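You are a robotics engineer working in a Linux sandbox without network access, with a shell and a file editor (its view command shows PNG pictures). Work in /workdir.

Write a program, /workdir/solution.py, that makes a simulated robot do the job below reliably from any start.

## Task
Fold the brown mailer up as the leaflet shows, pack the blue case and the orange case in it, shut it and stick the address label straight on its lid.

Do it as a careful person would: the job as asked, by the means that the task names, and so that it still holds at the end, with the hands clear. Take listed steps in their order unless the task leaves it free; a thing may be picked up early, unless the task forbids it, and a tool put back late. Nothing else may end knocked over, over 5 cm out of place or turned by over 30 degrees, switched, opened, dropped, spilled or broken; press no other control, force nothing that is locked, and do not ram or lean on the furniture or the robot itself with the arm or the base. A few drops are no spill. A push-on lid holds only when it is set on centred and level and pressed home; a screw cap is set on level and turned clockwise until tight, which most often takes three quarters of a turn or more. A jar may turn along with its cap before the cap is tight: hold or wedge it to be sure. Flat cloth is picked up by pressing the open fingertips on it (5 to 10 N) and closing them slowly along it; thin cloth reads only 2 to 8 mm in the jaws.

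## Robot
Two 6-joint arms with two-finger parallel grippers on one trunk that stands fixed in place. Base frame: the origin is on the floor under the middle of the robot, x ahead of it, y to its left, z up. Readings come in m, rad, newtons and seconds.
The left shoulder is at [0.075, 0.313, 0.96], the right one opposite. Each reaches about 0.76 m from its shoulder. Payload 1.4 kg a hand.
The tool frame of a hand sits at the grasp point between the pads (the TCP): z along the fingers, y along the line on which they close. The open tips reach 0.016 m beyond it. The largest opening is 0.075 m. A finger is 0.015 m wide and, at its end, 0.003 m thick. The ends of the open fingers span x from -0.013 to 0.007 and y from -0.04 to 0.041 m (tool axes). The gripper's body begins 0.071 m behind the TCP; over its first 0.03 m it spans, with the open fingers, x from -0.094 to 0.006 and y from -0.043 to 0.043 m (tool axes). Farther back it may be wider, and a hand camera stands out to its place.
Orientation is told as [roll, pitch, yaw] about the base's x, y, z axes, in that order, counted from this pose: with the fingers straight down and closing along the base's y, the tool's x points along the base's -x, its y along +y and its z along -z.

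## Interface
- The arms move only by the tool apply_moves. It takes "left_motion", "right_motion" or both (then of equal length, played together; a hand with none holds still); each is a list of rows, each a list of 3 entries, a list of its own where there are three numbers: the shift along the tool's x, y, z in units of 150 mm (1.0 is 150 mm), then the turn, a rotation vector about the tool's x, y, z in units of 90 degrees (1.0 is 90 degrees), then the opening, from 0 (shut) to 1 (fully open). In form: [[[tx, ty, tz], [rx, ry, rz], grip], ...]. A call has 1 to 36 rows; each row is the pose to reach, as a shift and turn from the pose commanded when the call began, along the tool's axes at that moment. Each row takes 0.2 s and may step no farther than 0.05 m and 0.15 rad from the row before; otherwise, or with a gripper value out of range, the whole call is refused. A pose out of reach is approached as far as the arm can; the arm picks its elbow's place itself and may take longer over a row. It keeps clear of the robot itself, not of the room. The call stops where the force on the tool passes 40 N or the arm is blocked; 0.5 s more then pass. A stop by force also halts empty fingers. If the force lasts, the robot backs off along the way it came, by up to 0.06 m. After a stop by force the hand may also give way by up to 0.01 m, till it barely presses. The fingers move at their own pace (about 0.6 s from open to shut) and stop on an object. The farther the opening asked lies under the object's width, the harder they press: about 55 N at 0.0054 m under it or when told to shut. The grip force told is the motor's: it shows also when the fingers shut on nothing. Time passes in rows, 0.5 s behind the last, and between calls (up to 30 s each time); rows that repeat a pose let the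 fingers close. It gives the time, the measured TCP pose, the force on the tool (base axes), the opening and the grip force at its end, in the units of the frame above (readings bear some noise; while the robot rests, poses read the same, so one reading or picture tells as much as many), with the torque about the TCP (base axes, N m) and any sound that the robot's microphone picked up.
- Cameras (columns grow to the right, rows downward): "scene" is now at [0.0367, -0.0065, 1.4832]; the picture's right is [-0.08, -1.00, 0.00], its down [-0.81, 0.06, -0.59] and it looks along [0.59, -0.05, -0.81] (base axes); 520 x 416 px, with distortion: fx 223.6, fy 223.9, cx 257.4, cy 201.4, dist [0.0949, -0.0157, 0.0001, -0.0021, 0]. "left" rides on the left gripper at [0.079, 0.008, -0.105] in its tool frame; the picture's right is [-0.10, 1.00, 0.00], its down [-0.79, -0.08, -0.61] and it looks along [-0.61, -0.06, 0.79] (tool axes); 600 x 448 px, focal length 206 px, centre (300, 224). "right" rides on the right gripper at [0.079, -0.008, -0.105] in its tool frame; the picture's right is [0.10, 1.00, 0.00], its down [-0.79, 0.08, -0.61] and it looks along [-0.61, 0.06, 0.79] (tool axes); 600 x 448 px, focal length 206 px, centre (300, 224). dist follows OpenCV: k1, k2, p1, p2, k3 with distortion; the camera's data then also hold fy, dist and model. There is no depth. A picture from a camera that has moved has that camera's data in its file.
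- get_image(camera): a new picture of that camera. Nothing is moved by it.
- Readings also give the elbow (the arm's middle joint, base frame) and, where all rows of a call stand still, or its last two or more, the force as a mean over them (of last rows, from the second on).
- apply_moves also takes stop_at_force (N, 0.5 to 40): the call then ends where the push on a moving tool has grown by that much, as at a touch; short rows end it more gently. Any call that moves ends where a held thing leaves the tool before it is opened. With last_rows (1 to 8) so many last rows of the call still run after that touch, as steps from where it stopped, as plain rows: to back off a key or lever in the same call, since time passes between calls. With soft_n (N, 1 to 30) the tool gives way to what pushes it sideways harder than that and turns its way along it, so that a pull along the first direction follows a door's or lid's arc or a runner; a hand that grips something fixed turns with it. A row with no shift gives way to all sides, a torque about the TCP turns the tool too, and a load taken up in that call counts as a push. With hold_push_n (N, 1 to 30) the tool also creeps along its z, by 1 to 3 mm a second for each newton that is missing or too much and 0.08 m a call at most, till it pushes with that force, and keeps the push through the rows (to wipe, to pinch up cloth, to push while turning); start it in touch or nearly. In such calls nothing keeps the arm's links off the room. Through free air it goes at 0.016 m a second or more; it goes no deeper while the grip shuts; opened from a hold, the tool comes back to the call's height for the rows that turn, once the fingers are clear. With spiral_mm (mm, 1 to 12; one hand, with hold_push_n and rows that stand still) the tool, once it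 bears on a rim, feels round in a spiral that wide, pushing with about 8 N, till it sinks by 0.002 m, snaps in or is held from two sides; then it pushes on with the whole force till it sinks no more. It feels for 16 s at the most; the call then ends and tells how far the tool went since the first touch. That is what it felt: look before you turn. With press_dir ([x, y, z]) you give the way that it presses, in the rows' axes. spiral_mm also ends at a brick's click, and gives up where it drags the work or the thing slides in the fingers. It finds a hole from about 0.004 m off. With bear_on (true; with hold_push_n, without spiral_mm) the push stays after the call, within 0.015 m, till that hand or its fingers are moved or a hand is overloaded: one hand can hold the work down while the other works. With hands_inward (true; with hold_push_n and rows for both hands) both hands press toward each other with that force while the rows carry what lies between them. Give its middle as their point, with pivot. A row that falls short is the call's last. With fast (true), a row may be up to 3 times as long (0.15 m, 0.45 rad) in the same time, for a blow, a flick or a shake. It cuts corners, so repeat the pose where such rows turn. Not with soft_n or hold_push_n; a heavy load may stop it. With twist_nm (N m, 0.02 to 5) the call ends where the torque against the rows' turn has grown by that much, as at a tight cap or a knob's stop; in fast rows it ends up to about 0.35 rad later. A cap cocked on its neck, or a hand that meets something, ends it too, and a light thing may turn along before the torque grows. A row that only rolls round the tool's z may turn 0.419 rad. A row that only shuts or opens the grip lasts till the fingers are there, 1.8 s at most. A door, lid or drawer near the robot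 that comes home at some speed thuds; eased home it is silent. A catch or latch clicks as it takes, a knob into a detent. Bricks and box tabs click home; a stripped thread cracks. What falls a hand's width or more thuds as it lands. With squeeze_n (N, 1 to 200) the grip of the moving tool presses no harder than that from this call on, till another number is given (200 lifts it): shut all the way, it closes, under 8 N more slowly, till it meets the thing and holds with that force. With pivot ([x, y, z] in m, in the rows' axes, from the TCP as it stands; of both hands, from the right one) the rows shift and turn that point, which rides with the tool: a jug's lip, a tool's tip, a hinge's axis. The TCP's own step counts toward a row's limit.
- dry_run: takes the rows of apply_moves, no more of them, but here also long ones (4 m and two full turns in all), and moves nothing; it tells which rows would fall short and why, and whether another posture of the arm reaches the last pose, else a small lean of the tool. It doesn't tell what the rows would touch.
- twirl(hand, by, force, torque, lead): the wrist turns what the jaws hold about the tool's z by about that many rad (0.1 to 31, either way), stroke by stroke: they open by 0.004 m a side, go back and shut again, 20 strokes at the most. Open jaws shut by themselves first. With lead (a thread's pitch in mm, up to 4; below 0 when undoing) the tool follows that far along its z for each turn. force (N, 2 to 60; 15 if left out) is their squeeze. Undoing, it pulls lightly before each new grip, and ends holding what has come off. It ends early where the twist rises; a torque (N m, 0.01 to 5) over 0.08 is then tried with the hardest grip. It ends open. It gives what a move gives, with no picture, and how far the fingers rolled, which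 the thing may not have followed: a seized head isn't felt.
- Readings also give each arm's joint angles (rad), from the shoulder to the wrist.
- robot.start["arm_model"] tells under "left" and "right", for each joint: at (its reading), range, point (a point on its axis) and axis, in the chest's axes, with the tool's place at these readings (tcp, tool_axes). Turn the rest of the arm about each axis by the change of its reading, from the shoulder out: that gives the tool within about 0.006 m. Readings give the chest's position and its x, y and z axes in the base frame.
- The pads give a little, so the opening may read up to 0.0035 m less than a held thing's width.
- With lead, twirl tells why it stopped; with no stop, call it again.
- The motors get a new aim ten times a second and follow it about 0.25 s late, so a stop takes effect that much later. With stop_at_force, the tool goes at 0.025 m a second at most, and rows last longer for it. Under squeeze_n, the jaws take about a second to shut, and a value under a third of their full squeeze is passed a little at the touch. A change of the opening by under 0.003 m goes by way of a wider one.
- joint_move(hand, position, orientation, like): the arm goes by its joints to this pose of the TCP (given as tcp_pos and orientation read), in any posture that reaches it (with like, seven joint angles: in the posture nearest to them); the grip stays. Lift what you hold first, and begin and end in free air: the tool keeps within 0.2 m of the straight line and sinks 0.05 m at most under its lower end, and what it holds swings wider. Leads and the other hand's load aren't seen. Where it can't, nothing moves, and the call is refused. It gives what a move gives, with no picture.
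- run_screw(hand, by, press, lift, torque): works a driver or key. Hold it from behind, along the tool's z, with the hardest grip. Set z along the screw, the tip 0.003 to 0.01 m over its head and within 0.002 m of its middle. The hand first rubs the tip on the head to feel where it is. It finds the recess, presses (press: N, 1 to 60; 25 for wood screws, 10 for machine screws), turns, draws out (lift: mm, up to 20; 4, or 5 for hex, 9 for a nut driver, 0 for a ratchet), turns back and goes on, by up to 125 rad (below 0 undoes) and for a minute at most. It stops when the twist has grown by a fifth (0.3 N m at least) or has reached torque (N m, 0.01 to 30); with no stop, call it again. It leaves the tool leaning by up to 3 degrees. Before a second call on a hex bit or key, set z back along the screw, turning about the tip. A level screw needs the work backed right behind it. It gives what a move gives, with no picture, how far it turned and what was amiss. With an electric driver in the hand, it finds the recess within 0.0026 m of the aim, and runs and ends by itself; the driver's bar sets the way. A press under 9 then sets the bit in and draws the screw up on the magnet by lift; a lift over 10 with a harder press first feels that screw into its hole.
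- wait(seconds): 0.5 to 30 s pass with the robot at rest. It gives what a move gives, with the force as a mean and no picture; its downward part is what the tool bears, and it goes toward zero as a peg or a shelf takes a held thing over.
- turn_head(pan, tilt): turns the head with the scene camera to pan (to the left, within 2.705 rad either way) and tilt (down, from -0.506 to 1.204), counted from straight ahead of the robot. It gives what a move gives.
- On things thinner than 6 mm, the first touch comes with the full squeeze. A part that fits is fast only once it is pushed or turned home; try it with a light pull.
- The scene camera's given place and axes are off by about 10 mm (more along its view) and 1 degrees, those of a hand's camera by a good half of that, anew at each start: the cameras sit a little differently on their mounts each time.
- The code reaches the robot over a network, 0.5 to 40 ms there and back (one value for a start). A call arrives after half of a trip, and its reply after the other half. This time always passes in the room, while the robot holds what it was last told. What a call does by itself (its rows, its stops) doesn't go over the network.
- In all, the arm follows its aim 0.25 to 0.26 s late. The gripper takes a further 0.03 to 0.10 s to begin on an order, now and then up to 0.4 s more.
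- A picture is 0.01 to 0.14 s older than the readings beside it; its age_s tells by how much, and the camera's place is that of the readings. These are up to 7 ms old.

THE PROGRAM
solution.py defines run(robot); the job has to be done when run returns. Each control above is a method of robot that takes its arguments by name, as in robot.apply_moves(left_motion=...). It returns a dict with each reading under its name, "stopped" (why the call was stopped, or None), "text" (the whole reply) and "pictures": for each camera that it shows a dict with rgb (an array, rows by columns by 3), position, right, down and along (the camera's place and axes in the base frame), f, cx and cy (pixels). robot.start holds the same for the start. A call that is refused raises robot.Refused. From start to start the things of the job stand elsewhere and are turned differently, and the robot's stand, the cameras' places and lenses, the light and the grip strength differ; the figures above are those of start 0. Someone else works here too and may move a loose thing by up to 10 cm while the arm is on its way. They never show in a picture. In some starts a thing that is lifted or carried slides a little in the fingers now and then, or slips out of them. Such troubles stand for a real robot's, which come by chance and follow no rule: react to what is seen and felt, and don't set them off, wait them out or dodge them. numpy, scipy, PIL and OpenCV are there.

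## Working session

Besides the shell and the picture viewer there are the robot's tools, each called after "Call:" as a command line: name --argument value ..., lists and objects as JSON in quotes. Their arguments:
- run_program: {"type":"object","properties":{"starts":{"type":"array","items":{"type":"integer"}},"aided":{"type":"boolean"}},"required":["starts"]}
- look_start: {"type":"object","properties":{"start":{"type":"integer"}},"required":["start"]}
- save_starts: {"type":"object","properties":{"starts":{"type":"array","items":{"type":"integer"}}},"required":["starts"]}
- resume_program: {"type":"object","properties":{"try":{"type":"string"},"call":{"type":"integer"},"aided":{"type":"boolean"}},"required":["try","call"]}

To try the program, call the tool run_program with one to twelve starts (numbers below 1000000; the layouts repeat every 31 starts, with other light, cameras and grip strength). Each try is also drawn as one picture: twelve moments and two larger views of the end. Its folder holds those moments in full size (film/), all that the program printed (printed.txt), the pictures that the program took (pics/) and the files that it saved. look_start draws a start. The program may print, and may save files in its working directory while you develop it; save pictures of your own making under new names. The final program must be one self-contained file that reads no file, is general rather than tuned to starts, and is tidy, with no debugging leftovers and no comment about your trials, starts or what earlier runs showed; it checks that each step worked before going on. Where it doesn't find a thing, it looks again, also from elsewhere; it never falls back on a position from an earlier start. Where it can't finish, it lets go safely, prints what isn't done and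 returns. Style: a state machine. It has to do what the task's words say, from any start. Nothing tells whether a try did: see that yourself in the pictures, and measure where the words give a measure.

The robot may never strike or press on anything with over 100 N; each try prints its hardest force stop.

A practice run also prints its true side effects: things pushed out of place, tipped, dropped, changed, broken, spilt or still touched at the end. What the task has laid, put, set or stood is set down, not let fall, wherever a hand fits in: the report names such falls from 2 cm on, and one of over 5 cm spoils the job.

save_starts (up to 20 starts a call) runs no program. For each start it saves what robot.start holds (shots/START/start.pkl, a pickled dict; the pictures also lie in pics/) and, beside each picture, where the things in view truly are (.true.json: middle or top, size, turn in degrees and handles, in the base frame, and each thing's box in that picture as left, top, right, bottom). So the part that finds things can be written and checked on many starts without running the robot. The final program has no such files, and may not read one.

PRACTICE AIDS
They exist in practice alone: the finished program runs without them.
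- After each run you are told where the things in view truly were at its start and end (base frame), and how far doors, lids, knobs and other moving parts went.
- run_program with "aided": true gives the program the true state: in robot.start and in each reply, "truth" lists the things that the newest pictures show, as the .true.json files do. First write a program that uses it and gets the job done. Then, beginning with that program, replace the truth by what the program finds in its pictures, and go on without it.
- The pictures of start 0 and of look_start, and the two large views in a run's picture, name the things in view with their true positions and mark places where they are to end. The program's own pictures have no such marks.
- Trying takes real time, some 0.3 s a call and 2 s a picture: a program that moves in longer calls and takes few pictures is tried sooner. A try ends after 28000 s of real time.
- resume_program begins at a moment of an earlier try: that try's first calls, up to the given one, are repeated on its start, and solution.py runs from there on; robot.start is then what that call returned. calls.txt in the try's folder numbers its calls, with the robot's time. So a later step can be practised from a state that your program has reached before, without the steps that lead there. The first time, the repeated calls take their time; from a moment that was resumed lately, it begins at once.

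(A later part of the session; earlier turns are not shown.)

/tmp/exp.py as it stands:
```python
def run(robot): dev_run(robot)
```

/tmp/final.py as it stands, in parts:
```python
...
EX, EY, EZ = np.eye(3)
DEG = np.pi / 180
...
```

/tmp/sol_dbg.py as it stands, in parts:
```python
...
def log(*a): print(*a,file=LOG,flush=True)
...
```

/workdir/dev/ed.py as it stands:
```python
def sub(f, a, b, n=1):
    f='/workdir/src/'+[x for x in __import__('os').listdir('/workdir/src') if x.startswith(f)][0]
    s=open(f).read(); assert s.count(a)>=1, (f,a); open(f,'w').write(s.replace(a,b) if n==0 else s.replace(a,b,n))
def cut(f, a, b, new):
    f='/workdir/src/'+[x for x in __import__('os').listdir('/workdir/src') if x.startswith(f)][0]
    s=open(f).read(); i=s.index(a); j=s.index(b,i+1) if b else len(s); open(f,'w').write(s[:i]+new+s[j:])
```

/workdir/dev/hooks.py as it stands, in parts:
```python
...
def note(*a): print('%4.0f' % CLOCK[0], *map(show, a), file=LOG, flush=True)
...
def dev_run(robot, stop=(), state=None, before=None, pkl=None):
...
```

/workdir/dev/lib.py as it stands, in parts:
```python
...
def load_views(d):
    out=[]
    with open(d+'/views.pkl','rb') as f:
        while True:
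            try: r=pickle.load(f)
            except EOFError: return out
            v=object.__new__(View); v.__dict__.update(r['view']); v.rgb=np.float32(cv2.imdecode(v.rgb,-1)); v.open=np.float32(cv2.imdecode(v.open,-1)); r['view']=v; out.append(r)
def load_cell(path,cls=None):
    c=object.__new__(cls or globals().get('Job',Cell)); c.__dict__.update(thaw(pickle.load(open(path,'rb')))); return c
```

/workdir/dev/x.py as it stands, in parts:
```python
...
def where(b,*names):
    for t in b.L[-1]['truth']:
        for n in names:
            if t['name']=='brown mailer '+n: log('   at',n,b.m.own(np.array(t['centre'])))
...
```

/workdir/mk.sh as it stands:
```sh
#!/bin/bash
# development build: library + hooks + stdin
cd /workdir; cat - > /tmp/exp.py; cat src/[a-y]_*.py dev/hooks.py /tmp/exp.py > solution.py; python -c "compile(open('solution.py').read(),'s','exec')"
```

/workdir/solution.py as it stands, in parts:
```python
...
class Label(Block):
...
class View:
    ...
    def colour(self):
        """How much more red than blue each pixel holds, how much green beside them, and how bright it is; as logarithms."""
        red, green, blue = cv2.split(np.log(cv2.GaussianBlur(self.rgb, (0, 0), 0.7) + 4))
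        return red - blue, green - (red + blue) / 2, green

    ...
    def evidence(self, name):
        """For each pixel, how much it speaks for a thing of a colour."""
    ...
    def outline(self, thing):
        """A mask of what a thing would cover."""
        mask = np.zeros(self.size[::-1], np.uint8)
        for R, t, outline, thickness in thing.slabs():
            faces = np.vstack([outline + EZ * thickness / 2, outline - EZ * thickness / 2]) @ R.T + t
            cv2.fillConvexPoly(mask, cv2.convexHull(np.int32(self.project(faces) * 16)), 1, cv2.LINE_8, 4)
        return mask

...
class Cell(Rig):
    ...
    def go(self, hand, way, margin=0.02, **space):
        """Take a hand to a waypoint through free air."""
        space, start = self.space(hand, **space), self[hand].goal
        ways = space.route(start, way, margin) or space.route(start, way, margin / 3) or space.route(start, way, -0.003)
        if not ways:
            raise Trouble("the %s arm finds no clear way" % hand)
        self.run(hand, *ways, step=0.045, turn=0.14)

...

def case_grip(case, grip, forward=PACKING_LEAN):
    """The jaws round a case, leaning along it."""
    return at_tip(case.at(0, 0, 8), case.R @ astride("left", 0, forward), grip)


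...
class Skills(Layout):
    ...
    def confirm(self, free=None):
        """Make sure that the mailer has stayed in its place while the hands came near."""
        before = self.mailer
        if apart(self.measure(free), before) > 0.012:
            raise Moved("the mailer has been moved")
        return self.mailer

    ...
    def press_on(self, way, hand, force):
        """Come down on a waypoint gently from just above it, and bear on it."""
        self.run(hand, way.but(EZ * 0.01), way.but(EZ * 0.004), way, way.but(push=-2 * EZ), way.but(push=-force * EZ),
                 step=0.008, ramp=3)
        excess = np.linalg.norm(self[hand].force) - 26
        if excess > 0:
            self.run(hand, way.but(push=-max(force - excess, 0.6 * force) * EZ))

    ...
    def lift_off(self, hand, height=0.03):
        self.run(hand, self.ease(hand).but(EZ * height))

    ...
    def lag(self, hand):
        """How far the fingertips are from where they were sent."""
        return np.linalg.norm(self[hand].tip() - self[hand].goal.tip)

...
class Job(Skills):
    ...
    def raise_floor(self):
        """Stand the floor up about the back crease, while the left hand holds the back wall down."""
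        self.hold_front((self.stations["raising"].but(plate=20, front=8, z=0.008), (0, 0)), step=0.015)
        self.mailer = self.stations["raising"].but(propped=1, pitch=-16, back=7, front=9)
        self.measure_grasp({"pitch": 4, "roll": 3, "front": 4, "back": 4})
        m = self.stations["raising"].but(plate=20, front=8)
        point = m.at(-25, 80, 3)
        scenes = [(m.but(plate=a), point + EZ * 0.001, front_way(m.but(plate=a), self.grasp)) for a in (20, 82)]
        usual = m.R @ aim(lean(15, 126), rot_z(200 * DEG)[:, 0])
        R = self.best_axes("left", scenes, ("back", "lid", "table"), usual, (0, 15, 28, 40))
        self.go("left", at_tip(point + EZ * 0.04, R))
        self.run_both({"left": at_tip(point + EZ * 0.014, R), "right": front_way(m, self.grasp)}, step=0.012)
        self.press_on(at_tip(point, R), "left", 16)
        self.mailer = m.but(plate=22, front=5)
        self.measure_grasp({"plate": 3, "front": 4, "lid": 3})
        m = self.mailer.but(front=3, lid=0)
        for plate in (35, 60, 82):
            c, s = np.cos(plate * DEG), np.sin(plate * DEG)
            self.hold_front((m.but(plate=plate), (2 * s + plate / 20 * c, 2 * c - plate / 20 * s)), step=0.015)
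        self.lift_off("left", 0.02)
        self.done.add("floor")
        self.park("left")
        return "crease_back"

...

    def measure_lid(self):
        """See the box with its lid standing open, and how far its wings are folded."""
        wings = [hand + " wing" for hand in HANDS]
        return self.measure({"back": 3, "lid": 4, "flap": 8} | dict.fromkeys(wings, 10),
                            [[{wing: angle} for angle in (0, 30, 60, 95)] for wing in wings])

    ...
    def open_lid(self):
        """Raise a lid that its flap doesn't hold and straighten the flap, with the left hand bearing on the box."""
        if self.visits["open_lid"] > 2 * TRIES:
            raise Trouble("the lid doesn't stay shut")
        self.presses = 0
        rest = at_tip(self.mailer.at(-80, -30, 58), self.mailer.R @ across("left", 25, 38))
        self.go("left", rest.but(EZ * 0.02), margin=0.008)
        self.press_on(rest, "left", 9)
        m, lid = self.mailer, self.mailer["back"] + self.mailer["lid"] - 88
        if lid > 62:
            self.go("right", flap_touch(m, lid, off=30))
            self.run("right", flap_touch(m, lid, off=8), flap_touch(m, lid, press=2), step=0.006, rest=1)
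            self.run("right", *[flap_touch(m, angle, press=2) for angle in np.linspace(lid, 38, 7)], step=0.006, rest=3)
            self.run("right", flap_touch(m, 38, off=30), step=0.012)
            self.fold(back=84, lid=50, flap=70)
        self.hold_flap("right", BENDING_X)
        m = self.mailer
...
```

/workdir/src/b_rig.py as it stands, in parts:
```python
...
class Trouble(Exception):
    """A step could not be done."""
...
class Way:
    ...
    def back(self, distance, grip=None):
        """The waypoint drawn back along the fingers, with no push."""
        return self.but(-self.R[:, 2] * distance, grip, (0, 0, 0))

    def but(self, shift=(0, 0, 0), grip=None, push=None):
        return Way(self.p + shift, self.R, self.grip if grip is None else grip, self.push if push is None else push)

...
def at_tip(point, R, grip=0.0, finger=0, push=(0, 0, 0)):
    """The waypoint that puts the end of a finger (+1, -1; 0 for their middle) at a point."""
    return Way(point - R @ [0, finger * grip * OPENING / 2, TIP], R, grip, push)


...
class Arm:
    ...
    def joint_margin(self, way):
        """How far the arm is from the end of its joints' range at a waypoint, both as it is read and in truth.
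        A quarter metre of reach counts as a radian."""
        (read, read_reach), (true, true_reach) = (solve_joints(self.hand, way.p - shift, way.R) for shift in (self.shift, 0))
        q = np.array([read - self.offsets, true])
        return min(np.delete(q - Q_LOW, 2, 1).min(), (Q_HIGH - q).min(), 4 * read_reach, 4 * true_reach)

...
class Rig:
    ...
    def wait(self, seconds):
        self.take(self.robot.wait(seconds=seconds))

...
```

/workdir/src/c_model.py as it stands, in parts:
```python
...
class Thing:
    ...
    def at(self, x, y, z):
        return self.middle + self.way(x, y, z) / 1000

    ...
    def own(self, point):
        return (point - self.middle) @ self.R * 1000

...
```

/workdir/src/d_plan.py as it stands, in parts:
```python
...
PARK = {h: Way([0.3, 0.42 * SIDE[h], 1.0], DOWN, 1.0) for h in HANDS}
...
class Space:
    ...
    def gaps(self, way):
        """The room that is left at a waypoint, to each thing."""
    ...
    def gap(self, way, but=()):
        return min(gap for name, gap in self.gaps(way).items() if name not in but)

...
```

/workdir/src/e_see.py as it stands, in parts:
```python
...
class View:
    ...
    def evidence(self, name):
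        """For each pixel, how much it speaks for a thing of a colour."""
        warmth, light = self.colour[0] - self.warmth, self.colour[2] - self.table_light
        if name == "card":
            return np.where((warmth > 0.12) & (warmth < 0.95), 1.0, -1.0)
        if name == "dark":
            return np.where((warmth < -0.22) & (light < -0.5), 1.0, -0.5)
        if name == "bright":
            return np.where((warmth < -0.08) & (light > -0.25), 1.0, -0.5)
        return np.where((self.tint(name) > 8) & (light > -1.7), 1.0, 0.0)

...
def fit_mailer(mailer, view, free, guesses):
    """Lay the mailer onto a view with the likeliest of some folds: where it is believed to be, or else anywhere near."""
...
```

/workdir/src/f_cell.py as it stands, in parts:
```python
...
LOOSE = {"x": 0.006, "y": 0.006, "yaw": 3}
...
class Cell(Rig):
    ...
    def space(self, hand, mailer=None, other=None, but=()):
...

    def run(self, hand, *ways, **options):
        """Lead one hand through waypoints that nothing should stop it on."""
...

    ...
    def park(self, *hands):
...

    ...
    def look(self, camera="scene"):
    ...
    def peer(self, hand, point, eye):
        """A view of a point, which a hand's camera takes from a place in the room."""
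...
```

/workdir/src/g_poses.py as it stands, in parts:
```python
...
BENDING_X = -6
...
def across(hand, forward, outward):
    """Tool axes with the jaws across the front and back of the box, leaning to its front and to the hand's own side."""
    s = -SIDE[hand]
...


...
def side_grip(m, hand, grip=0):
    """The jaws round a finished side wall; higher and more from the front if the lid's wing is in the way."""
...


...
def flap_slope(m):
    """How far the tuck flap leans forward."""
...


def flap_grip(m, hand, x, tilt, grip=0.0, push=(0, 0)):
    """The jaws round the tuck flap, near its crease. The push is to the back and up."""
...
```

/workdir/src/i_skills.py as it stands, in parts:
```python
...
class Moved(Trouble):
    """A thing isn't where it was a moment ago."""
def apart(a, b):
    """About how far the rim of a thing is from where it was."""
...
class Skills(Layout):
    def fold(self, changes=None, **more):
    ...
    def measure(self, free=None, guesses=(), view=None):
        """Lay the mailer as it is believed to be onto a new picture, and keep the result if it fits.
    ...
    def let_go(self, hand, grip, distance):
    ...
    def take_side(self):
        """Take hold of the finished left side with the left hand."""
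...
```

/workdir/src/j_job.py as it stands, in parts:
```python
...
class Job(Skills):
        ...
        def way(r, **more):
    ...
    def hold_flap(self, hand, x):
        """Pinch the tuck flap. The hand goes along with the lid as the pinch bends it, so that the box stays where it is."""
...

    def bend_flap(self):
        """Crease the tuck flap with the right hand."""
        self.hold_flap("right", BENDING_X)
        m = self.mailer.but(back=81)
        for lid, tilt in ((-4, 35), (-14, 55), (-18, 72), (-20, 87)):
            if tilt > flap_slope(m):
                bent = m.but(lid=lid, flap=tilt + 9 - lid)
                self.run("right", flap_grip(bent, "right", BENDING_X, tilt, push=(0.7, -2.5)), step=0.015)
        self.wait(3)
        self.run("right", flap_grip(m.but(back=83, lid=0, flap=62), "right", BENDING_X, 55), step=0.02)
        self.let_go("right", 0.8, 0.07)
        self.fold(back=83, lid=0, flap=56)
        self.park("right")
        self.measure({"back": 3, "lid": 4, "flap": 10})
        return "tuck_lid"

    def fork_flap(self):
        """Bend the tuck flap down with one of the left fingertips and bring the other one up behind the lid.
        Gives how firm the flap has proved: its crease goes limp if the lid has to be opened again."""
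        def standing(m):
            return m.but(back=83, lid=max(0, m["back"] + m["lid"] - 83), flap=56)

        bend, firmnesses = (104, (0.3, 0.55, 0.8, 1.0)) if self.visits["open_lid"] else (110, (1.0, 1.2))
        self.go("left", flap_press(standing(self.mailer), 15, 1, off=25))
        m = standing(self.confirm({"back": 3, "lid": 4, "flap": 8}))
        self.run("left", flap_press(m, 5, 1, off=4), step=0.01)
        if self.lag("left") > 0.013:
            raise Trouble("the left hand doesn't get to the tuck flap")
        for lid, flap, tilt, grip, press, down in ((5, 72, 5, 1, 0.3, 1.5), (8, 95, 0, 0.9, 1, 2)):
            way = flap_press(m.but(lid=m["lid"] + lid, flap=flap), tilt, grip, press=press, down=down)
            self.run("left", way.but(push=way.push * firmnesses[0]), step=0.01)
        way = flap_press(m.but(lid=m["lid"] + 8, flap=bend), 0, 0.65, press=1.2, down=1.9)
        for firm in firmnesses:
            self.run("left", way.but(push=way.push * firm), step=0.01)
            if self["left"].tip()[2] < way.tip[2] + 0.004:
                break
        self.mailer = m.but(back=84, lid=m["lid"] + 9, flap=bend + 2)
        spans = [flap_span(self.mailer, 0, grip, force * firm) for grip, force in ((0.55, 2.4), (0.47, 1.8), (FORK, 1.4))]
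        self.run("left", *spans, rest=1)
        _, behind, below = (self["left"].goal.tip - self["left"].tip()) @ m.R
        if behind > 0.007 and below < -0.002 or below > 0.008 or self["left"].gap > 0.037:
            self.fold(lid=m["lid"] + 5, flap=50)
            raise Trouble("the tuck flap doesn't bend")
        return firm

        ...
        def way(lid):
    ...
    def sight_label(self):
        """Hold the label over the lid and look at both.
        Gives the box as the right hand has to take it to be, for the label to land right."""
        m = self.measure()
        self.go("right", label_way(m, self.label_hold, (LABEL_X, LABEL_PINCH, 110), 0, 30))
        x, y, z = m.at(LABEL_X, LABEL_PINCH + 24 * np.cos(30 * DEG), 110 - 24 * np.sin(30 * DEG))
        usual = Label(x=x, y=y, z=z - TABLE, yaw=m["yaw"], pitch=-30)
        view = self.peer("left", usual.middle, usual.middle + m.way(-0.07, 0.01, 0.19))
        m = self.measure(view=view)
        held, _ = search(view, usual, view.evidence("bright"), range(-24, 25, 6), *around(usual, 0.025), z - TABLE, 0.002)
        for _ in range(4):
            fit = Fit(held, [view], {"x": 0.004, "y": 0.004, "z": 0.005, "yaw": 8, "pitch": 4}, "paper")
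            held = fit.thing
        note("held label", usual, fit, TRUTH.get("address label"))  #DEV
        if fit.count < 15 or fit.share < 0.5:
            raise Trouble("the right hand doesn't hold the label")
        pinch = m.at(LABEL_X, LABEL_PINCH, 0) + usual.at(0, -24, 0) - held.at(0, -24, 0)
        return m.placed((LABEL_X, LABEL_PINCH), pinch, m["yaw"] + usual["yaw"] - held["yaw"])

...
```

```bash
cd /workdir; python3 - <<'E'
exec(open('/workdir/dev/ed.py').read())
sub('e','''            return np.where((warmth < -0.08) & (light > -0.25), 1.0, -0.5)
''','''            overexposed = self.rgb[..., 2] > 246
            return np.where(overexposed | (warmth < -0.08) & (light > -0.25), 1.0, -0.5)
''')
sub('j','''        view = self.peer("left", usual.middle, usual.middle + m.way(-0.07, 0.01, 0.19))
''','''        elsewhere = 0.02 * min(self.visits["stick_label"] - 1, 3)
        view = self.peer("left", usual.middle, usual.middle + m.way(-0.07, 0.01 + elsewhere, 0.19 + elsewhere))
''')
cut('j','    def bend_flap(self):','    def fork_flap(self):','''    def bend_flap(self):
        """Crease the tuck flap with the right hand. If the box has slid away from that before, the left hand holds it."""
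        steadied = self.visits["bend_flap"] > 1
        if steadied:
            self.take_side()
        self.hold_flap("right", BENDING_X)
        m = self.mailer.but(back=81)
        for lid, tilt in ((-4, 35), (-14, 55), (-18, 72), (-20, 87)):
            if tilt > flap_slope(m):
                bent = m.but(lid=lid, flap=tilt + 9 - lid)
                self.run("right", flap_grip(bent, "right", BENDING_X, tilt, push=(0.7, -2.5)), step=0.015)
                if tilt < 60 and not steadied:
                    self.check_sliding(m.but(lid=0, flap=tilt + 9))
                    dev_force(self, tilt)  #DEV
        self.wait(3)
        self.run("right", flap_grip(m.but(back=83, lid=0, flap=62), "right", BENDING_X, 55), step=0.02)
        self.let_go("right", 0.8, 0.07)
        self.fold(back=83, lid=0, flap=56)
        if steadied:
            self.let_go("left", 0.45, 0.075)
        self.park("right", "left")
        if apart(self.measure({"back": 3, "lid": 4, "flap": 10}), m) > 0.025 and self.mailer["lid"] > 20:
            raise Trouble("the lid has bent instead of its flap")
        return "tuck_lid"

    def check_sliding(self, m):
        """See that the box stays in its place while its flap is bent; it may tip a little."""
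        fit = fit_mailer(m, self.look(), LOOSE | {"z": 0.004, "pitch": 4, "back": 3, "lid": 6, "flap": 8}, ())
        note("sliding", m.own(fit.thing.middle), fit)  #DEV
        if m.own(fit.thing.middle)[1] > 20:
            self.mailer = fit.thing.but(z=0, pitch=0, lid=0, flap=10)
            raise Moved("the box slides away")

''')
E
cat dev/hooks.py | grep -n "^def " ; cat >> dev/hooks.py <<'E'


FORCE = []


def dev_force(job, tilt):
    if FORCE and (tilt > 40 or int(job.robot.start['left_tcp_pos'][0] * 1e4) % 3):
        job.fold(lid=0, flap=10 if tilt < 40 else 30)
        raise Moved('forced at %d' % tilt)
E
cat > /tmp/p.py <<'E'
exec(open('/workdir/dev/lib.py').read())
for f in sorted(glob.glob('/workdir/runs/12[345]_start*/at_bend_flap.pkl')):
    c=load_cell(f); m0=c.mailer; row=[]
    for dy in (0,0.04):
        x,y,_=m0.at(0,dy*1e3,0); m=m0.but(x=x,y=y)
        L=side_grip(m,'left',0.1); sp=c.space('left',m,PARK['right'],but=('mailer',))
        g=min(sp.gap(L),sp.gap(L.back(.075,.45)))
        sr=c.space('right',m,L,but=('mailer',))
        ws=[flap_grip(m.but(flap=10),'right',BENDING_X,25,.8).back(.06)]+[flap_grip(m.but(back=81,lid=l,flap=t+9-l),'right',BENDING_X,t) for l,t in ((-4,35),(-20,87),(0,55))]
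        ws.append(ws[-1].back(.07,.8))
        row.append('L %.0f jm %.0f R-other %.0f R %.0f'%(g*1e3,c['left'].joint_margin(L)/DEG,1e3*min(sr.gaps(w)['other arm'] for w in ws),1e3*min(sr.gap(w) for w in ws)))
    print(f.split('/')[-2][4:],' | '.join(row))
E
python3 /tmp/p.py
```

```text
8:def true_state(name):
11:def true_folds():
14:def show(a):
19:def note(*a): print('%4.0f' % CLOCK[0], *map(show, a), file=LOG, flush=True)
20:def dev_truth(reply):
23:def dev_folds(force=False):
28:def dev_off(m):
34:def dev_reply(rig, reply):
38:def dev_moved(rig, paths, ok):
51:def dev_fit(cell, fit, free, views=()):
66:def dev_state(cell, state):
70:def dev_run(robot, stop=(), state=None, before=None, pkl=None):
90:def dev_side(tag):
93:def dev_view(cell, camera, view, reply):
99:def dev_save(name, data): pickle.dump(data, open(name + '.pkl', 'wb'))
100:def freeze(o):
106:def thaw(o):
113:def dev_keep(cell, name):
115:def compare(cell, tag=''):
121:def dev_trouble(job, e):
123:def dev_label():
start61 L 32 jm 40 R-other 8 R 8 | L 32 jm 48 R-other 10 R 10
start62 L 24 jm 38 R-other 8 R 8 | L 32 jm 46 R-other 10 R 10
start63 L 12 jm 38 R-other 6 R 6 | L 32 jm 45 R-other 10 R 10
start64 L 18 jm 39 R-other 5 R 5 | L 32 jm 46 R-other 9 R 9
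start65 L 32 jm 40 R-other 8 R 8 | L 32 jm 47 R-other 10 R 10
start66 L 12 jm 28 R-other 11 R 11 | L 32 jm 35 R-other 11 R 11
start67 L 14 jm 36 R-other 6 R 6 | L 32 jm 43 R-other 10 R 10
start68 L 4 jm 29 R-other 11 R 11 | L 32 jm 37 R-other 11 R 11
start69 L 17 jm 39 R-other 7 R 7 | L 32 jm 46 R-other 10 R 10
start70 L -1 jm 36 R-other 2 R 2 | L 32 jm 42 R-other 5 R 5
start71 L 21 jm 36 R-other 10 R 10 | L 32 jm 44 R-other 11 R 11
start72 L 30 jm 42 R-other 7 R 7 | L 32 jm 49 R-other 10 R 10
start70 L -5 jm 35 R-other 2 R 2 | L 32 jm 41 R-other 5 R 5
start73 L 28 jm 40 R-other 5 R 5 | L 32 jm 46 R-other 8 R 8
start75 L 8 jm 34 R-other 7 R 7 | L 32 jm 41 R-other 10 R 10
start76 L 18 jm 39 R-other 7 R 7 | L 32 jm 46 R-other 10 R 10
start77 L 20 jm 41 R-other 5 R 5 | L 32 jm 47 R-other 8 R 8
start78 L 17 jm 36 R-other 8 R 8 | L 32 jm 43 R-other 11 R 11
start79 L 32 jm 40 R-other 7 R 7 | L 32 jm 47 R-other 10 R 10
start80 L 17 jm 39 R-other 7 R 7 | L 32 jm 46 R-other 10 R 10
start81 L 21 jm 39 R-other 5 R 5 | L 32 jm 45 R-other 8 R 8
start82 L 13 jm 37 R-other 8 R 8 | L 32 jm 45 R-other 11 R 11
start83 L 20 jm 39 R-other 7 R 7 | L 32 jm 46 R-other 10 R 10
start74 L 13 jm 38 R-other 6 R 6 | L 32 jm 45 R-other 9 R 9
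start84 L 22 jm 39 R-other 6 R 6 | L 32 jm 46 R-other 9 R 9
start85 L 32 jm 42 R-other 7 R 7 | L 32 jm 50 R-other 10 R 10
start86 L 15 jm 39 R-other 5 R 5 | L 32 jm 46 R-other 8 R 8
start87 L 3 jm 37 R-other 4 R 4 | L 32 jm 43 R-other 8 R 8
start88 L 17 jm 40 R-other 5 R 5 | L 32 jm 47 R-other 9 R 9
start89 L 17 jm 37 R-other 6 R 6 | L 32 jm 44 R-other 10 R 10
start90 L 19 jm 42 R-other -5 R -5 | L 32 jm 41 R-other -4 R -4
start91 L 20 jm 41 R-other 5 R 5 | L 32 jm 47 R-other 9 R 9
start92 L 26 jm 41 R-other 5 R 5 | L 32 jm 47 R-other 8 R 8
start93 L 32 jm 42 R-other 5 R 5 | L 32 jm 49 R-other 8 R 8
start94 L 17 jm 39 R-other 7 R 7 | L 32 jm 46 R-other 10 R 10
```

```bash
cd /workdir; cat > /tmp/p.py <<'E'
exec(open('/workdir/dev/lib.py').read())
res={}
for f in sorted(glob.glob('/workdir/runs/12[345]_start*/at_bend_flap.pkl')):
    c=load_cell(f); m0=c.mailer
    for key in ((-30,25,38),(-15,25,38),(-15,15,38),(-15,25,25),(-15,35,38)):
      for dy in (0,0.04):
        x,y,_=m0.at(0,dy*1e3,0); m=m0.but(x=x,y=y)
        L=at_tip(m.at(-80,key[0],58),m.R@across('left',*key[1:])); sp=c.space('left',m,PARK['right'])
        g=sp.gaps(L.but(EZ*0.02)); 
        sr=c.space('right',m,L,but=('mailer',))
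        ws=[flap_grip(m.but(flap=10),'right',BENDING_X,25,.8).back(.06)]+[flap_grip(m.but(back=81,lid=l,flap=t+9-l),'right',BENDING_X,t) for l,t in ((-4,35),(-20,87),(0,55))]
        ws.append(ws[-1].back(.07,.8))
        res.setdefault((key,dy),[]).append((min(g.values())*1e3,sp.gaps(L).get('left wing',1)*1e3,c['left'].joint_margin(L)/DEG,1e3*min(sr.gaps(w)['other arm'] for w in ws)))
for k,r in res.items(): print(k,'min',np.min(r,0).round(),'med',np.median(r,0).round())
print({k:round(v*1e3) for k,v in g.items()})
E
python3 /tmp/p.py
```

```text
((-30, 25, 38), 0) min [16. 43. 25. 40.] med [16. 50. 32. 40.]
((-30, 25, 38), 0.04) min [16. 43. 33. 40.] med [16. 50. 41. 40.]
((-15, 25, 38), 0) min [16. 29. 28. 33.] med [16. 36. 35. 33.]
((-15, 25, 38), 0.04) min [13. 29. 36. 33.] med [16. 36. 44. 33.]
((-15, 15, 38), 0) min [16. 23. 36. 25.] med [16. 29. 44. 25.]
((-15, 15, 38), 0.04) min [15. 23. 43. 25.] med [16. 29. 46. 25.]
((-15, 25, 25), 0) min [17. 27. 34. 11.] med [17. 35. 42. 11.]
((-15, 25, 25), 0.04) min [17. 27. 42. 11.] med [17. 35. 48. 11.]
((-15, 35, 38), 0) min [16. 34. 20. 42.] med [16. 42. 27. 42.]
((-15, 35, 38), 0.04) min [11. 34. 28. 42.] med [16. 42. 36. 42.]
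{'joints': 258, 'table': 74, 'trunk': 83, 'shoulder': 251, 'feeder': 287, 'bench': 163, 'front': 40, 'left front ear': 24, 'left back ear': 38, 'left outer': 16, 'left top': 16, 'left inner': 18, 'left wing': 36, 'right top': 152, 'other arm': 468}
```

```bash
cd /workdir; python3 - <<'E'
exec(open('/workdir/dev/ed.py').read())
sub('j','''        if steadied:
            self.take_side()
''','''        if steadied:
            self.steady_box()
''')
sub('j','''            self.let_go("left", 0.45, 0.075)
        self.park("right", "left")
''','''            self.lift_off("left", 0.02)
        self.park("right", "left")
''')
sub('j','''        rest = at_tip(self.mailer.at(-80, -30, 58), self.mailer.R @ across("left", 25, 38))
        self.go("left", rest.but(EZ * 0.02), margin=0.008)
        self.press_on(rest, "left", 9)
''','''        self.steady_box()
''')
sub('j','''    def measure_lid(self):''','''    def steady_box(self):
        """Bear on the top of the left side with the left hand."""
        self.go("left", side_rest(self.mailer).but(EZ * 0.02), margin=0.008)
        self.press_on(side_rest(self.confirm({"back": 3, "lid": 4, "flap": 8})), "left", 9)
        if self.lag("left") > 0.014:
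            raise Trouble("the left hand has slid off the box")

    def measure_lid(self):''')
sub('j','''If the box has slid away from that before, the left hand holds it.''','''If the box has slid away from that before, the left hand bears on it.''')
sub('g','''def case_grip(''','''def side_rest(m):
    """The left hand's closed fingertips on the top of the finished left side."""
    return at_tip(m.at(-79, -20, 58), m.R @ across("left", 25, 38))


def case_grip(''')
E
sed -n 66,90p dev/hooks.py; ./mk.sh <<'E'
def run(robot):
    FORCE.append(1)
    dev_run(robot)
E
python3 -c "import ast;ast.parse(open('/workdir/solution.py').read())"; cat > /tmp/p.py <<'E'
exec(open('/workdir/dev/lib.py').read())
import re
R=[]
for d in sorted(glob.glob('/workdir/runs/12[345]_start*')):
    L=open(d+'/log.txt').read().split('\n')
    lines=[l for l in L if 'held label' in l]
    if not lines or 'n0/' in lines[-1]: continue
    vs=load_views(d); row=[]
    for key in ('held label','stuck label'):
        line=[l for l in L if key in l][-1]; t=float(line.split()[0])
        n=list(map(float,re.findall(r'-?\d+',re.findall(r'<([^>]+)>',line)[-1 if key[0]=='s' else 1])))
        lab=Label(x=n[0]/1e3,y=n[1]/1e3,z=n[2]/1e3,yaw=n[3],pitch=n[4] if len(n)>4 else 0)
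        v=min([r for r in vs if r['view'].size==(600,448)],key=lambda r:abs(r['t']-t))['view']
        for k in ('colour','table_light'): v.__dict__.pop(k,None)
        m=(v.outline(lab)>0)&(v.open>0); w=v.colour[0]-v.warmth; light=v.colour[2]-v.table_light
        white=m&(light>-0.1)
        row+=[np.mean(v.evidence('bright')[m]>0),np.median(w[white]),np.median(light[white]),np.median(v.rgb[...,2][white])]
    R.append(row)
R=np.array(R); np.set_printoptions(precision=2,suppress=True); print(np.percentile(R,[0,10,50,90,100],axis=0))
E
python3 /tmp/p.py
```

```text
def dev_state(cell, state):
    note('STATE', state, '#%d' % CALLS[0], 'at', cell.mailer, dev_folds(True), 'cpu %.0f' % time.process_time())
    dev_save('at_%s' % state + ('-%d' % CALLS[0]) * os.path.exists('at_%s.pkl' % state), freeze(cell.__dict__) | {'_time': CLOCK[0], '_call': CALLS[0]})
    if state in STOP: raise Halt()
def dev_run(robot, stop=(), state=None, before=None, pkl=None):
    import glob
    STOP.extend(stop); dev_truth(robot.start); robot = Counted(robot); t = robot.start.get('time', 0)
    if t > 0:
        for path in [pkl] if pkl else sorted(glob.glob('/workdir/runs/*/at_*.pkl'), key=os.path.getmtime, reverse=True):
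            d = pickle.load(open(path, 'rb'))
            if pkl or abs(d['_time'] - t) < 0.16 and (not state or 'at_%s' % state in path): break
        else: note('NO STATE FOR', t); return
        job = object.__new__(Job); job.__dict__.update(getattr(Job, 'dev_defaults', {})); job.__dict__.update(thaw(d)); job.robot, job.reply = robot, robot.start; job.visits = Counter(job.visits)
        state = state or os.path.basename(path)[3:-4].split('-')[0]; CALLS[0] = d.get('_call', 0); CLOCK[0] = t; note('resumed', path)
        if pkl:
            job.take(robot.start)
            for a in job.arms.values(): a.resync(a.gap / OPENING); a.holds = 0.0
    else: job = Job(robot)
    try:
        if before: state = before(job) or state
        job.work(*[state] * bool(state)); note('DONE', dev_folds(True))
    except Halt: note('HALT')
    except Exception as e: note('FAIL', repr(e)[:150], [(f.name, f.lineno) for f in traceback.extract_tb(e.__traceback__)][2:], dev_folds(True))
    return job
def dev_side(tag):
[[  0.83  -0.25   0.11 174.     0.85  -0.27   0.1  194.  ]
 [  0.87  -0.18   0.17 184.8    0.91  -0.21   0.16 208.3 ]
 [  0.92  -0.16   0.24 219.5    0.93  -0.18   0.29 238.5 ]
 [  0.95  -0.14   0.27 248.1    0.95  -0.13   0.35 255.  ]
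 [  0.98  -0.11   0.31 255.     0.97  -0.09   0.37 255.  ]]
```

Call:
run_program --starts '[98,104,105,107,108,109,110,111,112,113,114,115]' --aided true

```text
start 98: the program ran to its end; ended at 1080 s after 581 calls; force stops 0; side effects: none; picture: runs/127_start98/film.png
truly, at the start (base frame, m): brown mailer middle [0.488, -0.024, 0.741], turned 100.0 degrees; blue case middle [0.442, 0.272, 0.748], turned -165.0 degrees; brown mailer inside top [0.484, -0.025, 0.743], turned 100.0 degrees; orange case middle [0.355, 0.271, 0.748], turned 4.0 degrees; address label middle [0.5, -0.318, 0.815], turned -70.0 degrees; brown mailer left lid wing middle [0.354, -0.141, 0.741], turned to 0.0 degrees (shut 90.0, open 0.0); brown mailer tuck flap middle [0.268, -0.063, 0.741], turned to -0.0 degrees (shut 90.0, open 0.0); brown mailer lid middle [0.338, -0.051, 0.741], turned to -0.0 degrees (shut 90.0, open 0.0); brown mailer left back ear middle [0.432, -0.137, 0.741], turned to 0.0 degrees (shut 90.0, open 0.0); brown mailer back wall middle [0.412, -0.038, 0.741], turned to -0.0 degrees (shut 90.0, open 0.0); brown mailer right lid wing middle [0.322, 0.04, 0.741], turned to 0.0 degrees (shut 90.0, open 0.0); brown mailer right back ear middle [0.396, 0.063, 0.741], turned to 0.0 degrees (shut 90.0, open 0.0); brown mailer left outer wall middle [0.508, -0.133, 0.741], turned to -0.0 degrees (shut 90.0, open 0.0); brown mailer right inner wall middle [0.458, 0.145, 0.741], turned to -0.0 degrees (shut 90.0, open 0.0); brown mailer left wall top middle [0.513, -0.164, 0.741], turned to -0.0 degrees (shut 90.0, open 0.0); brown mailer right wall top middle [0.463, 0.116, 0.741], turned to -0.0 degrees (shut 90.0, open 0.0)
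truly, at the end (base frame, m): brown mailer middle [0.421, 0.048, 0.741], turned -78.0 degrees; address label middle [0.426, 0.03, 0.796], turned -78.0 degrees; yellow lead middle [0.313, 0.512, 0.743]; green lead middle [0.397, 0.512, 0.743]; yellow plug middle [0.29, 0.638, 0.747], turned 5.0 degrees; yellow plug middle [0.336, 0.638, 0.747], turned 1.0 degrees; green plug middle [0.374, 0.638, 0.747], turned 177.0 degrees; green plug middle [0.42, 0.638, 0.747], turned 1.0 degrees; label feeder middle [0.546, -0.302, 0.777], turned -70.0 degrees; brown mailer left wall top middle [0.404, 0.126, 0.797], turned to 80.8 degrees (shut 90.0, open 0.0); green knurled adaptor middle [0.46, -0.675, 0.767], turned -90.0 degrees; brown mailer left outer wall middle [0.404, 0.13, 0.769], turned to 89.5 degrees (shut 90.0, open 0.0); brown mailer left front ear middle [0.373, 0.119, 0.77], turned to 89.8 degrees (shut 90.0, open 0.0); brown mailer left inner wall middle [0.405, 0.123, 0.771], turned to 98.3 degrees (shut 90.0, open 0.0); brown mailer lid middle [0.422, 0.048, 0.794], turned to 91.4 degrees (shut 90.0, open 0.0); yellow knurled adaptor middle [0.58, -0.675, 0.767], turned -90.0 degrees
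truly, parts that move: brown mailer left lid wing turns from 90 (shut) to 0 (open) degrees: 0 at the start, 0 to 172 on the way, 99.9 at the end; brown mailer tuck flap turns from 90 (shut) to 0 (open) degrees: -0 at the start, -0 to 116.8 on the way, 87.9 at the end; brown mailer lid turns from 90 (shut) to 0 (open) degrees: -0 at the start, -20.7 to 91.4 on the way, 91.4 at the end; brown mailer left back ear turns from 90 (shut) to 0 (open) degrees: 0 at the start, -5.2 to 155.4 on the way, 89.4 at the end; brown mailer back wall turns from 90 (shut) to 0 (open) degrees: -0 at the start, -0 to 139.9 on the way, 91.4 at the end; brown mailer right lid wing turns from 90 (shut) to 0 (open) degrees: 0 at the start, -0.1 to 172 on the way, 100.4 at the end; brown mailer right back ear turns from 90 (shut) to 0 (open) degrees: 0 at the start, -5 to 159.7 on the way, 89.4 at the end; brown mailer left outer wall turns from 90 (shut) to 0 (open) degrees: -0 at the start, -0 to 90.5 on the way, 89.5 at the end

start 104: the program ran to its end; ended at 898 s after 487 calls; force stops 0; side effects: none; picture: runs/127_start104/film.png
truly, at the start (base frame, m): brown mailer middle [0.414, 0.058, 0.741], turned 37.0 degrees; blue case middle [0.458, 0.371, 0.748], turned -168.0 degrees; brown mailer inside top [0.412, 0.062, 0.743], turned 37.0 degrees; orange case middle [0.652, 0.268, 0.748], turned 16.0 degrees; address label middle [0.445, -0.245, 0.815], turned -93.0 degrees; brown mailer left inner wall middle [0.276, -0.045, 0.741], turned to -0.0 degrees (shut 90.0, open 0.0); brown mailer left wall top middle [0.3, -0.027, 0.741], turned to -0.0 degrees (shut 90.0, open 0.0); brown mailer left outer wall middle [0.325, -0.008, 0.741], turned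 to -0.0 degrees (shut 90.0, open 0.0); brown mailer left back ear middle [0.288, 0.058, 0.741], turned to 0.0 degrees (shut 90.0, open 0.0); brown mailer left front ear middle [0.378, -0.063, 0.741], turned to -0.0 degrees (shut 90.0, open 0.0); brown mailer left lid wing middle [0.249, 0.125, 0.741], turned to 0.0 degrees (shut 90.0, open 0.0); brown mailer back wall middle [0.368, 0.12, 0.741], turned to -0.0 degrees (shut 90.0, open 0.0); brown mailer lid middle [0.322, 0.18, 0.741], turned to -0.0 degrees (shut 90.0, open 0.0); brown mailer tuck flap middle [0.28, 0.238, 0.741], turned to -0.0 degrees (shut 90.0, open 0.0); brown mailer front wall middle [0.46, -0.003, 0.741], turned to 0.0 degrees (shut 90.0, open 0.0); brown mailer right lid wing middle [0.396, 0.236, 0.741], turned to 0.0 degrees (shut 90.0, open 0.0)
truly, at the end (base frame, m): brown mailer middle [0.48, 0.059, 0.741], turned -83.0 degrees; address label middle [0.482, 0.041, 0.796], turned -83.0 degrees; yellow lead middle [0.363, 0.562, 0.743]; green lead middle [0.447, 0.562, 0.743]; label feeder middle [0.493, -0.248, 0.777], turned -93.0 degrees; yellow plug middle [0.34, 0.688, 0.747], turned 5.0 degrees; green knurled adaptor middle [0.51, -0.625, 0.767], turned -90.0 degrees; yellow plug middle [0.386, 0.688, 0.747], turned 1.0 degrees; brown mailer left wall top middle [0.469, 0.139, 0.797], turned to 80.6 degrees (shut 90.0, open 0.0); green plug middle [0.424, 0.688, 0.747], turned 177.0 degrees; brown mailer left front ear middle [0.437, 0.135, 0.77], turned to 89.8 degrees (shut 90.0, open 0.0); brown mailer left outer wall middle [0.469, 0.142, 0.769], turned to 89.6 degrees (shut 90.0, open 0.0); brown mailer left inner wall middle [0.47, 0.135, 0.771], turned to 98.6 degrees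 (shut 90.0, open 0.0); green plug middle [0.47, 0.688, 0.747], turned 1.0 degrees
truly, parts that move: brown mailer left inner wall turns from 90 (shut) to 0 (open) degrees: -0 at the start, -2.1 to 109.9 on the way, 98.6 at the end; brown mailer left wall top turns from 90 (shut) to 0 (open) degrees: -0 at the start, -2 to 90.7 on the way, 80.6 at the end; brown mailer left outer wall turns from 90 (shut) to 0 (open) degrees: -0 at the start, -0 to 90.5 on the way, 89.6 at the end; brown mailer left back ear turns from 90 (shut) to 0 (open) degrees: 0 at the start, -5 to 158.7 on the way, 89.4 at the end; brown mailer left front ear turns from 90 (shut) to 0 (open) degrees: -0 at the start, -0.6 to 152.6 on the way, 89.8 at the end; brown mailer left lid wing turns from 90 (shut) to 0 (open) degrees: 0 at the start, 0 to 172 on the way, 100.1 at the end; brown mailer back wall turns from 90 (shut) to 0 (open) degrees: -0 at the start, -0 to 139.8 on the way, 91.4 at the end; brown mailer lid turns from 90 (shut) to 0 (open) degrees: -0 at the start, -20.3 to 91.4 on the way, 91.4 at the end

start 105: the program ran to its end; ended at 868 s after 471 calls; force stops 0; side effects: none; picture: runs/127_start105/film.png
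truly, at the start (base frame, m): brown mailer middle [0.38, 0.001, 0.741], turned -118.0 degrees; blue case middle [0.309, 0.281, 0.748], turned 117.0 degrees; brown mailer inside top [0.383, -0.001, 0.743], turned -118.0 degrees; orange case middle [0.427, 0.333, 0.748], turned 79.0 degrees; address label middle [0.48, -0.281, 0.815], turned -79.0 degrees; brown mailer left front ear middle [0.36, 0.126, 0.741], turned to -0.0 degrees (shut 90.0, open 0.0); brown mailer left inner wall middle [0.46, 0.153, 0.741], turned to -0.0 degrees (shut 90.0, open 0.0); brown mailer left wall top middle [0.446, 0.126, 0.741], turned to -0.0 degrees (shut 90.0, open 0.0); brown mailer left outer wall middle [0.431, 0.099, 0.741], turned to -0.0 degrees (shut 90.0, open 0.0); brown mailer front wall middle [0.312, 0.037, 0.741], turned to 0.0 degrees (shut 90.0, open 0.0); brown mailer left back ear middle [0.494, 0.055, 0.741], turned to 0.0 degrees (shut 90.0, open 0.0); green knurled adaptor middle [0.46, -0.675, 0.767], turned -90.0 degrees; label feeder middle [0.527, -0.272, 0.777], turned -79.0 degrees; brown mailer back wall middle [0.448, -0.035, 0.741], turned to -0.0 degrees (shut 90.0, open 0.0); brown mailer left lid wing middle [0.557, 0.011, 0.741], turned to 0.0 degrees (shut 90.0, open 0.0); brown mailer right front ear middle [0.265, -0.053, 0.741], turned to -0.0 degrees (shut 90.0, open 0.0)
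truly, at the end (base frame, m): brown mailer middle [0.448, 0.061, 0.741], turned -84.0 degrees; address label middle [0.451, 0.04, 0.796], turned -85.0 degrees; yellow lead middle [0.313, 0.512, 0.743]; green lead middle [0.397, 0.512, 0.743]; yellow plug middle [0.29, 0.638, 0.747], turned 5.0 degrees; yellow plug middle [0.336, 0.638, 0.747], turned 1.0 degrees; green plug middle [0.374, 0.638, 0.747], turned 177.0 degrees; label feeder middle [0.527, -0.272, 0.777], turned -79.0 degrees; green plug middle [0.42, 0.638, 0.747], turned 1.0 degrees; brown mailer left wall top middle [0.44, 0.141, 0.797], turned to 82.8 degrees (shut 90.0, open 0.0); brown mailer left front ear middle [0.408, 0.137, 0.77], turned to 89.8 degrees (shut 90.0, open 0.0); green knurled adaptor middle [0.46, -0.675, 0.767], turned -90.0 degrees; brown mailer left outer wall middle [0.44, 0.144, 0.769], turned to 89.5 degrees (shut 90.0, open 0.0); brown mailer left inner wall middle [0.441, 0.137, 0.771], turned to 96.4 degrees (shut 90.0, open 0.0); brown mailer lid middle [0.449, 0.061, 0.794], turned to 91.4 degrees (shut 90.0, open 0.0); brown mailer front wall middle [0.395, 0.055, 0.768], turned to 81.6 degrees (shut 90.0, open 0.0)
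truly, parts that move: brown mailer left front ear turns from 90 (shut) to 0 (open) degrees: -0 at the start, -0.9 to 149.2 on the way, 89.8 at the end; brown mailer left inner wall turns from 90 (shut) to 0 (open) degrees: -0 at the start, -1.8 to 108.8 on the way, 96.4 at the end; brown mailer left wall top turns from 90 (shut) to 0 (open) degrees: -0 at the start, -1.4 to 91.6 on the way, 82.8 at the end; brown mailer left outer wall turns from 90 (shut) to 0 (open) degrees: -0 at the start, -0 to 90.5 on the way, 89.5 at the end; brown mailer front wall turns from 90 (shut) to 0 (open) degrees: 0 at the start, -3.3 to 88.7 on the way, 81.6 at the end; brown mailer left back ear turns from 90 (shut) to 0 (open) degrees: 0 at the start, -5.1 to 153.7 on the way, 89.4 at the end; brown mailer back wall turns from 90 (shut) to 0 (open) degrees: -0 at the start, -0 to 139.8 on the way, 91.4 at the end; brown mailer left lid wing turns from 90 (shut) to 0 (open) degrees: 0 at the start, 0 to 172 on the way, 100.3 at the end

start 107: the program ran to its end; ended at 967 s after 519 calls; force stops 1, the hardest at 40 N; side effects: none; picture: runs/127_start107/film.png
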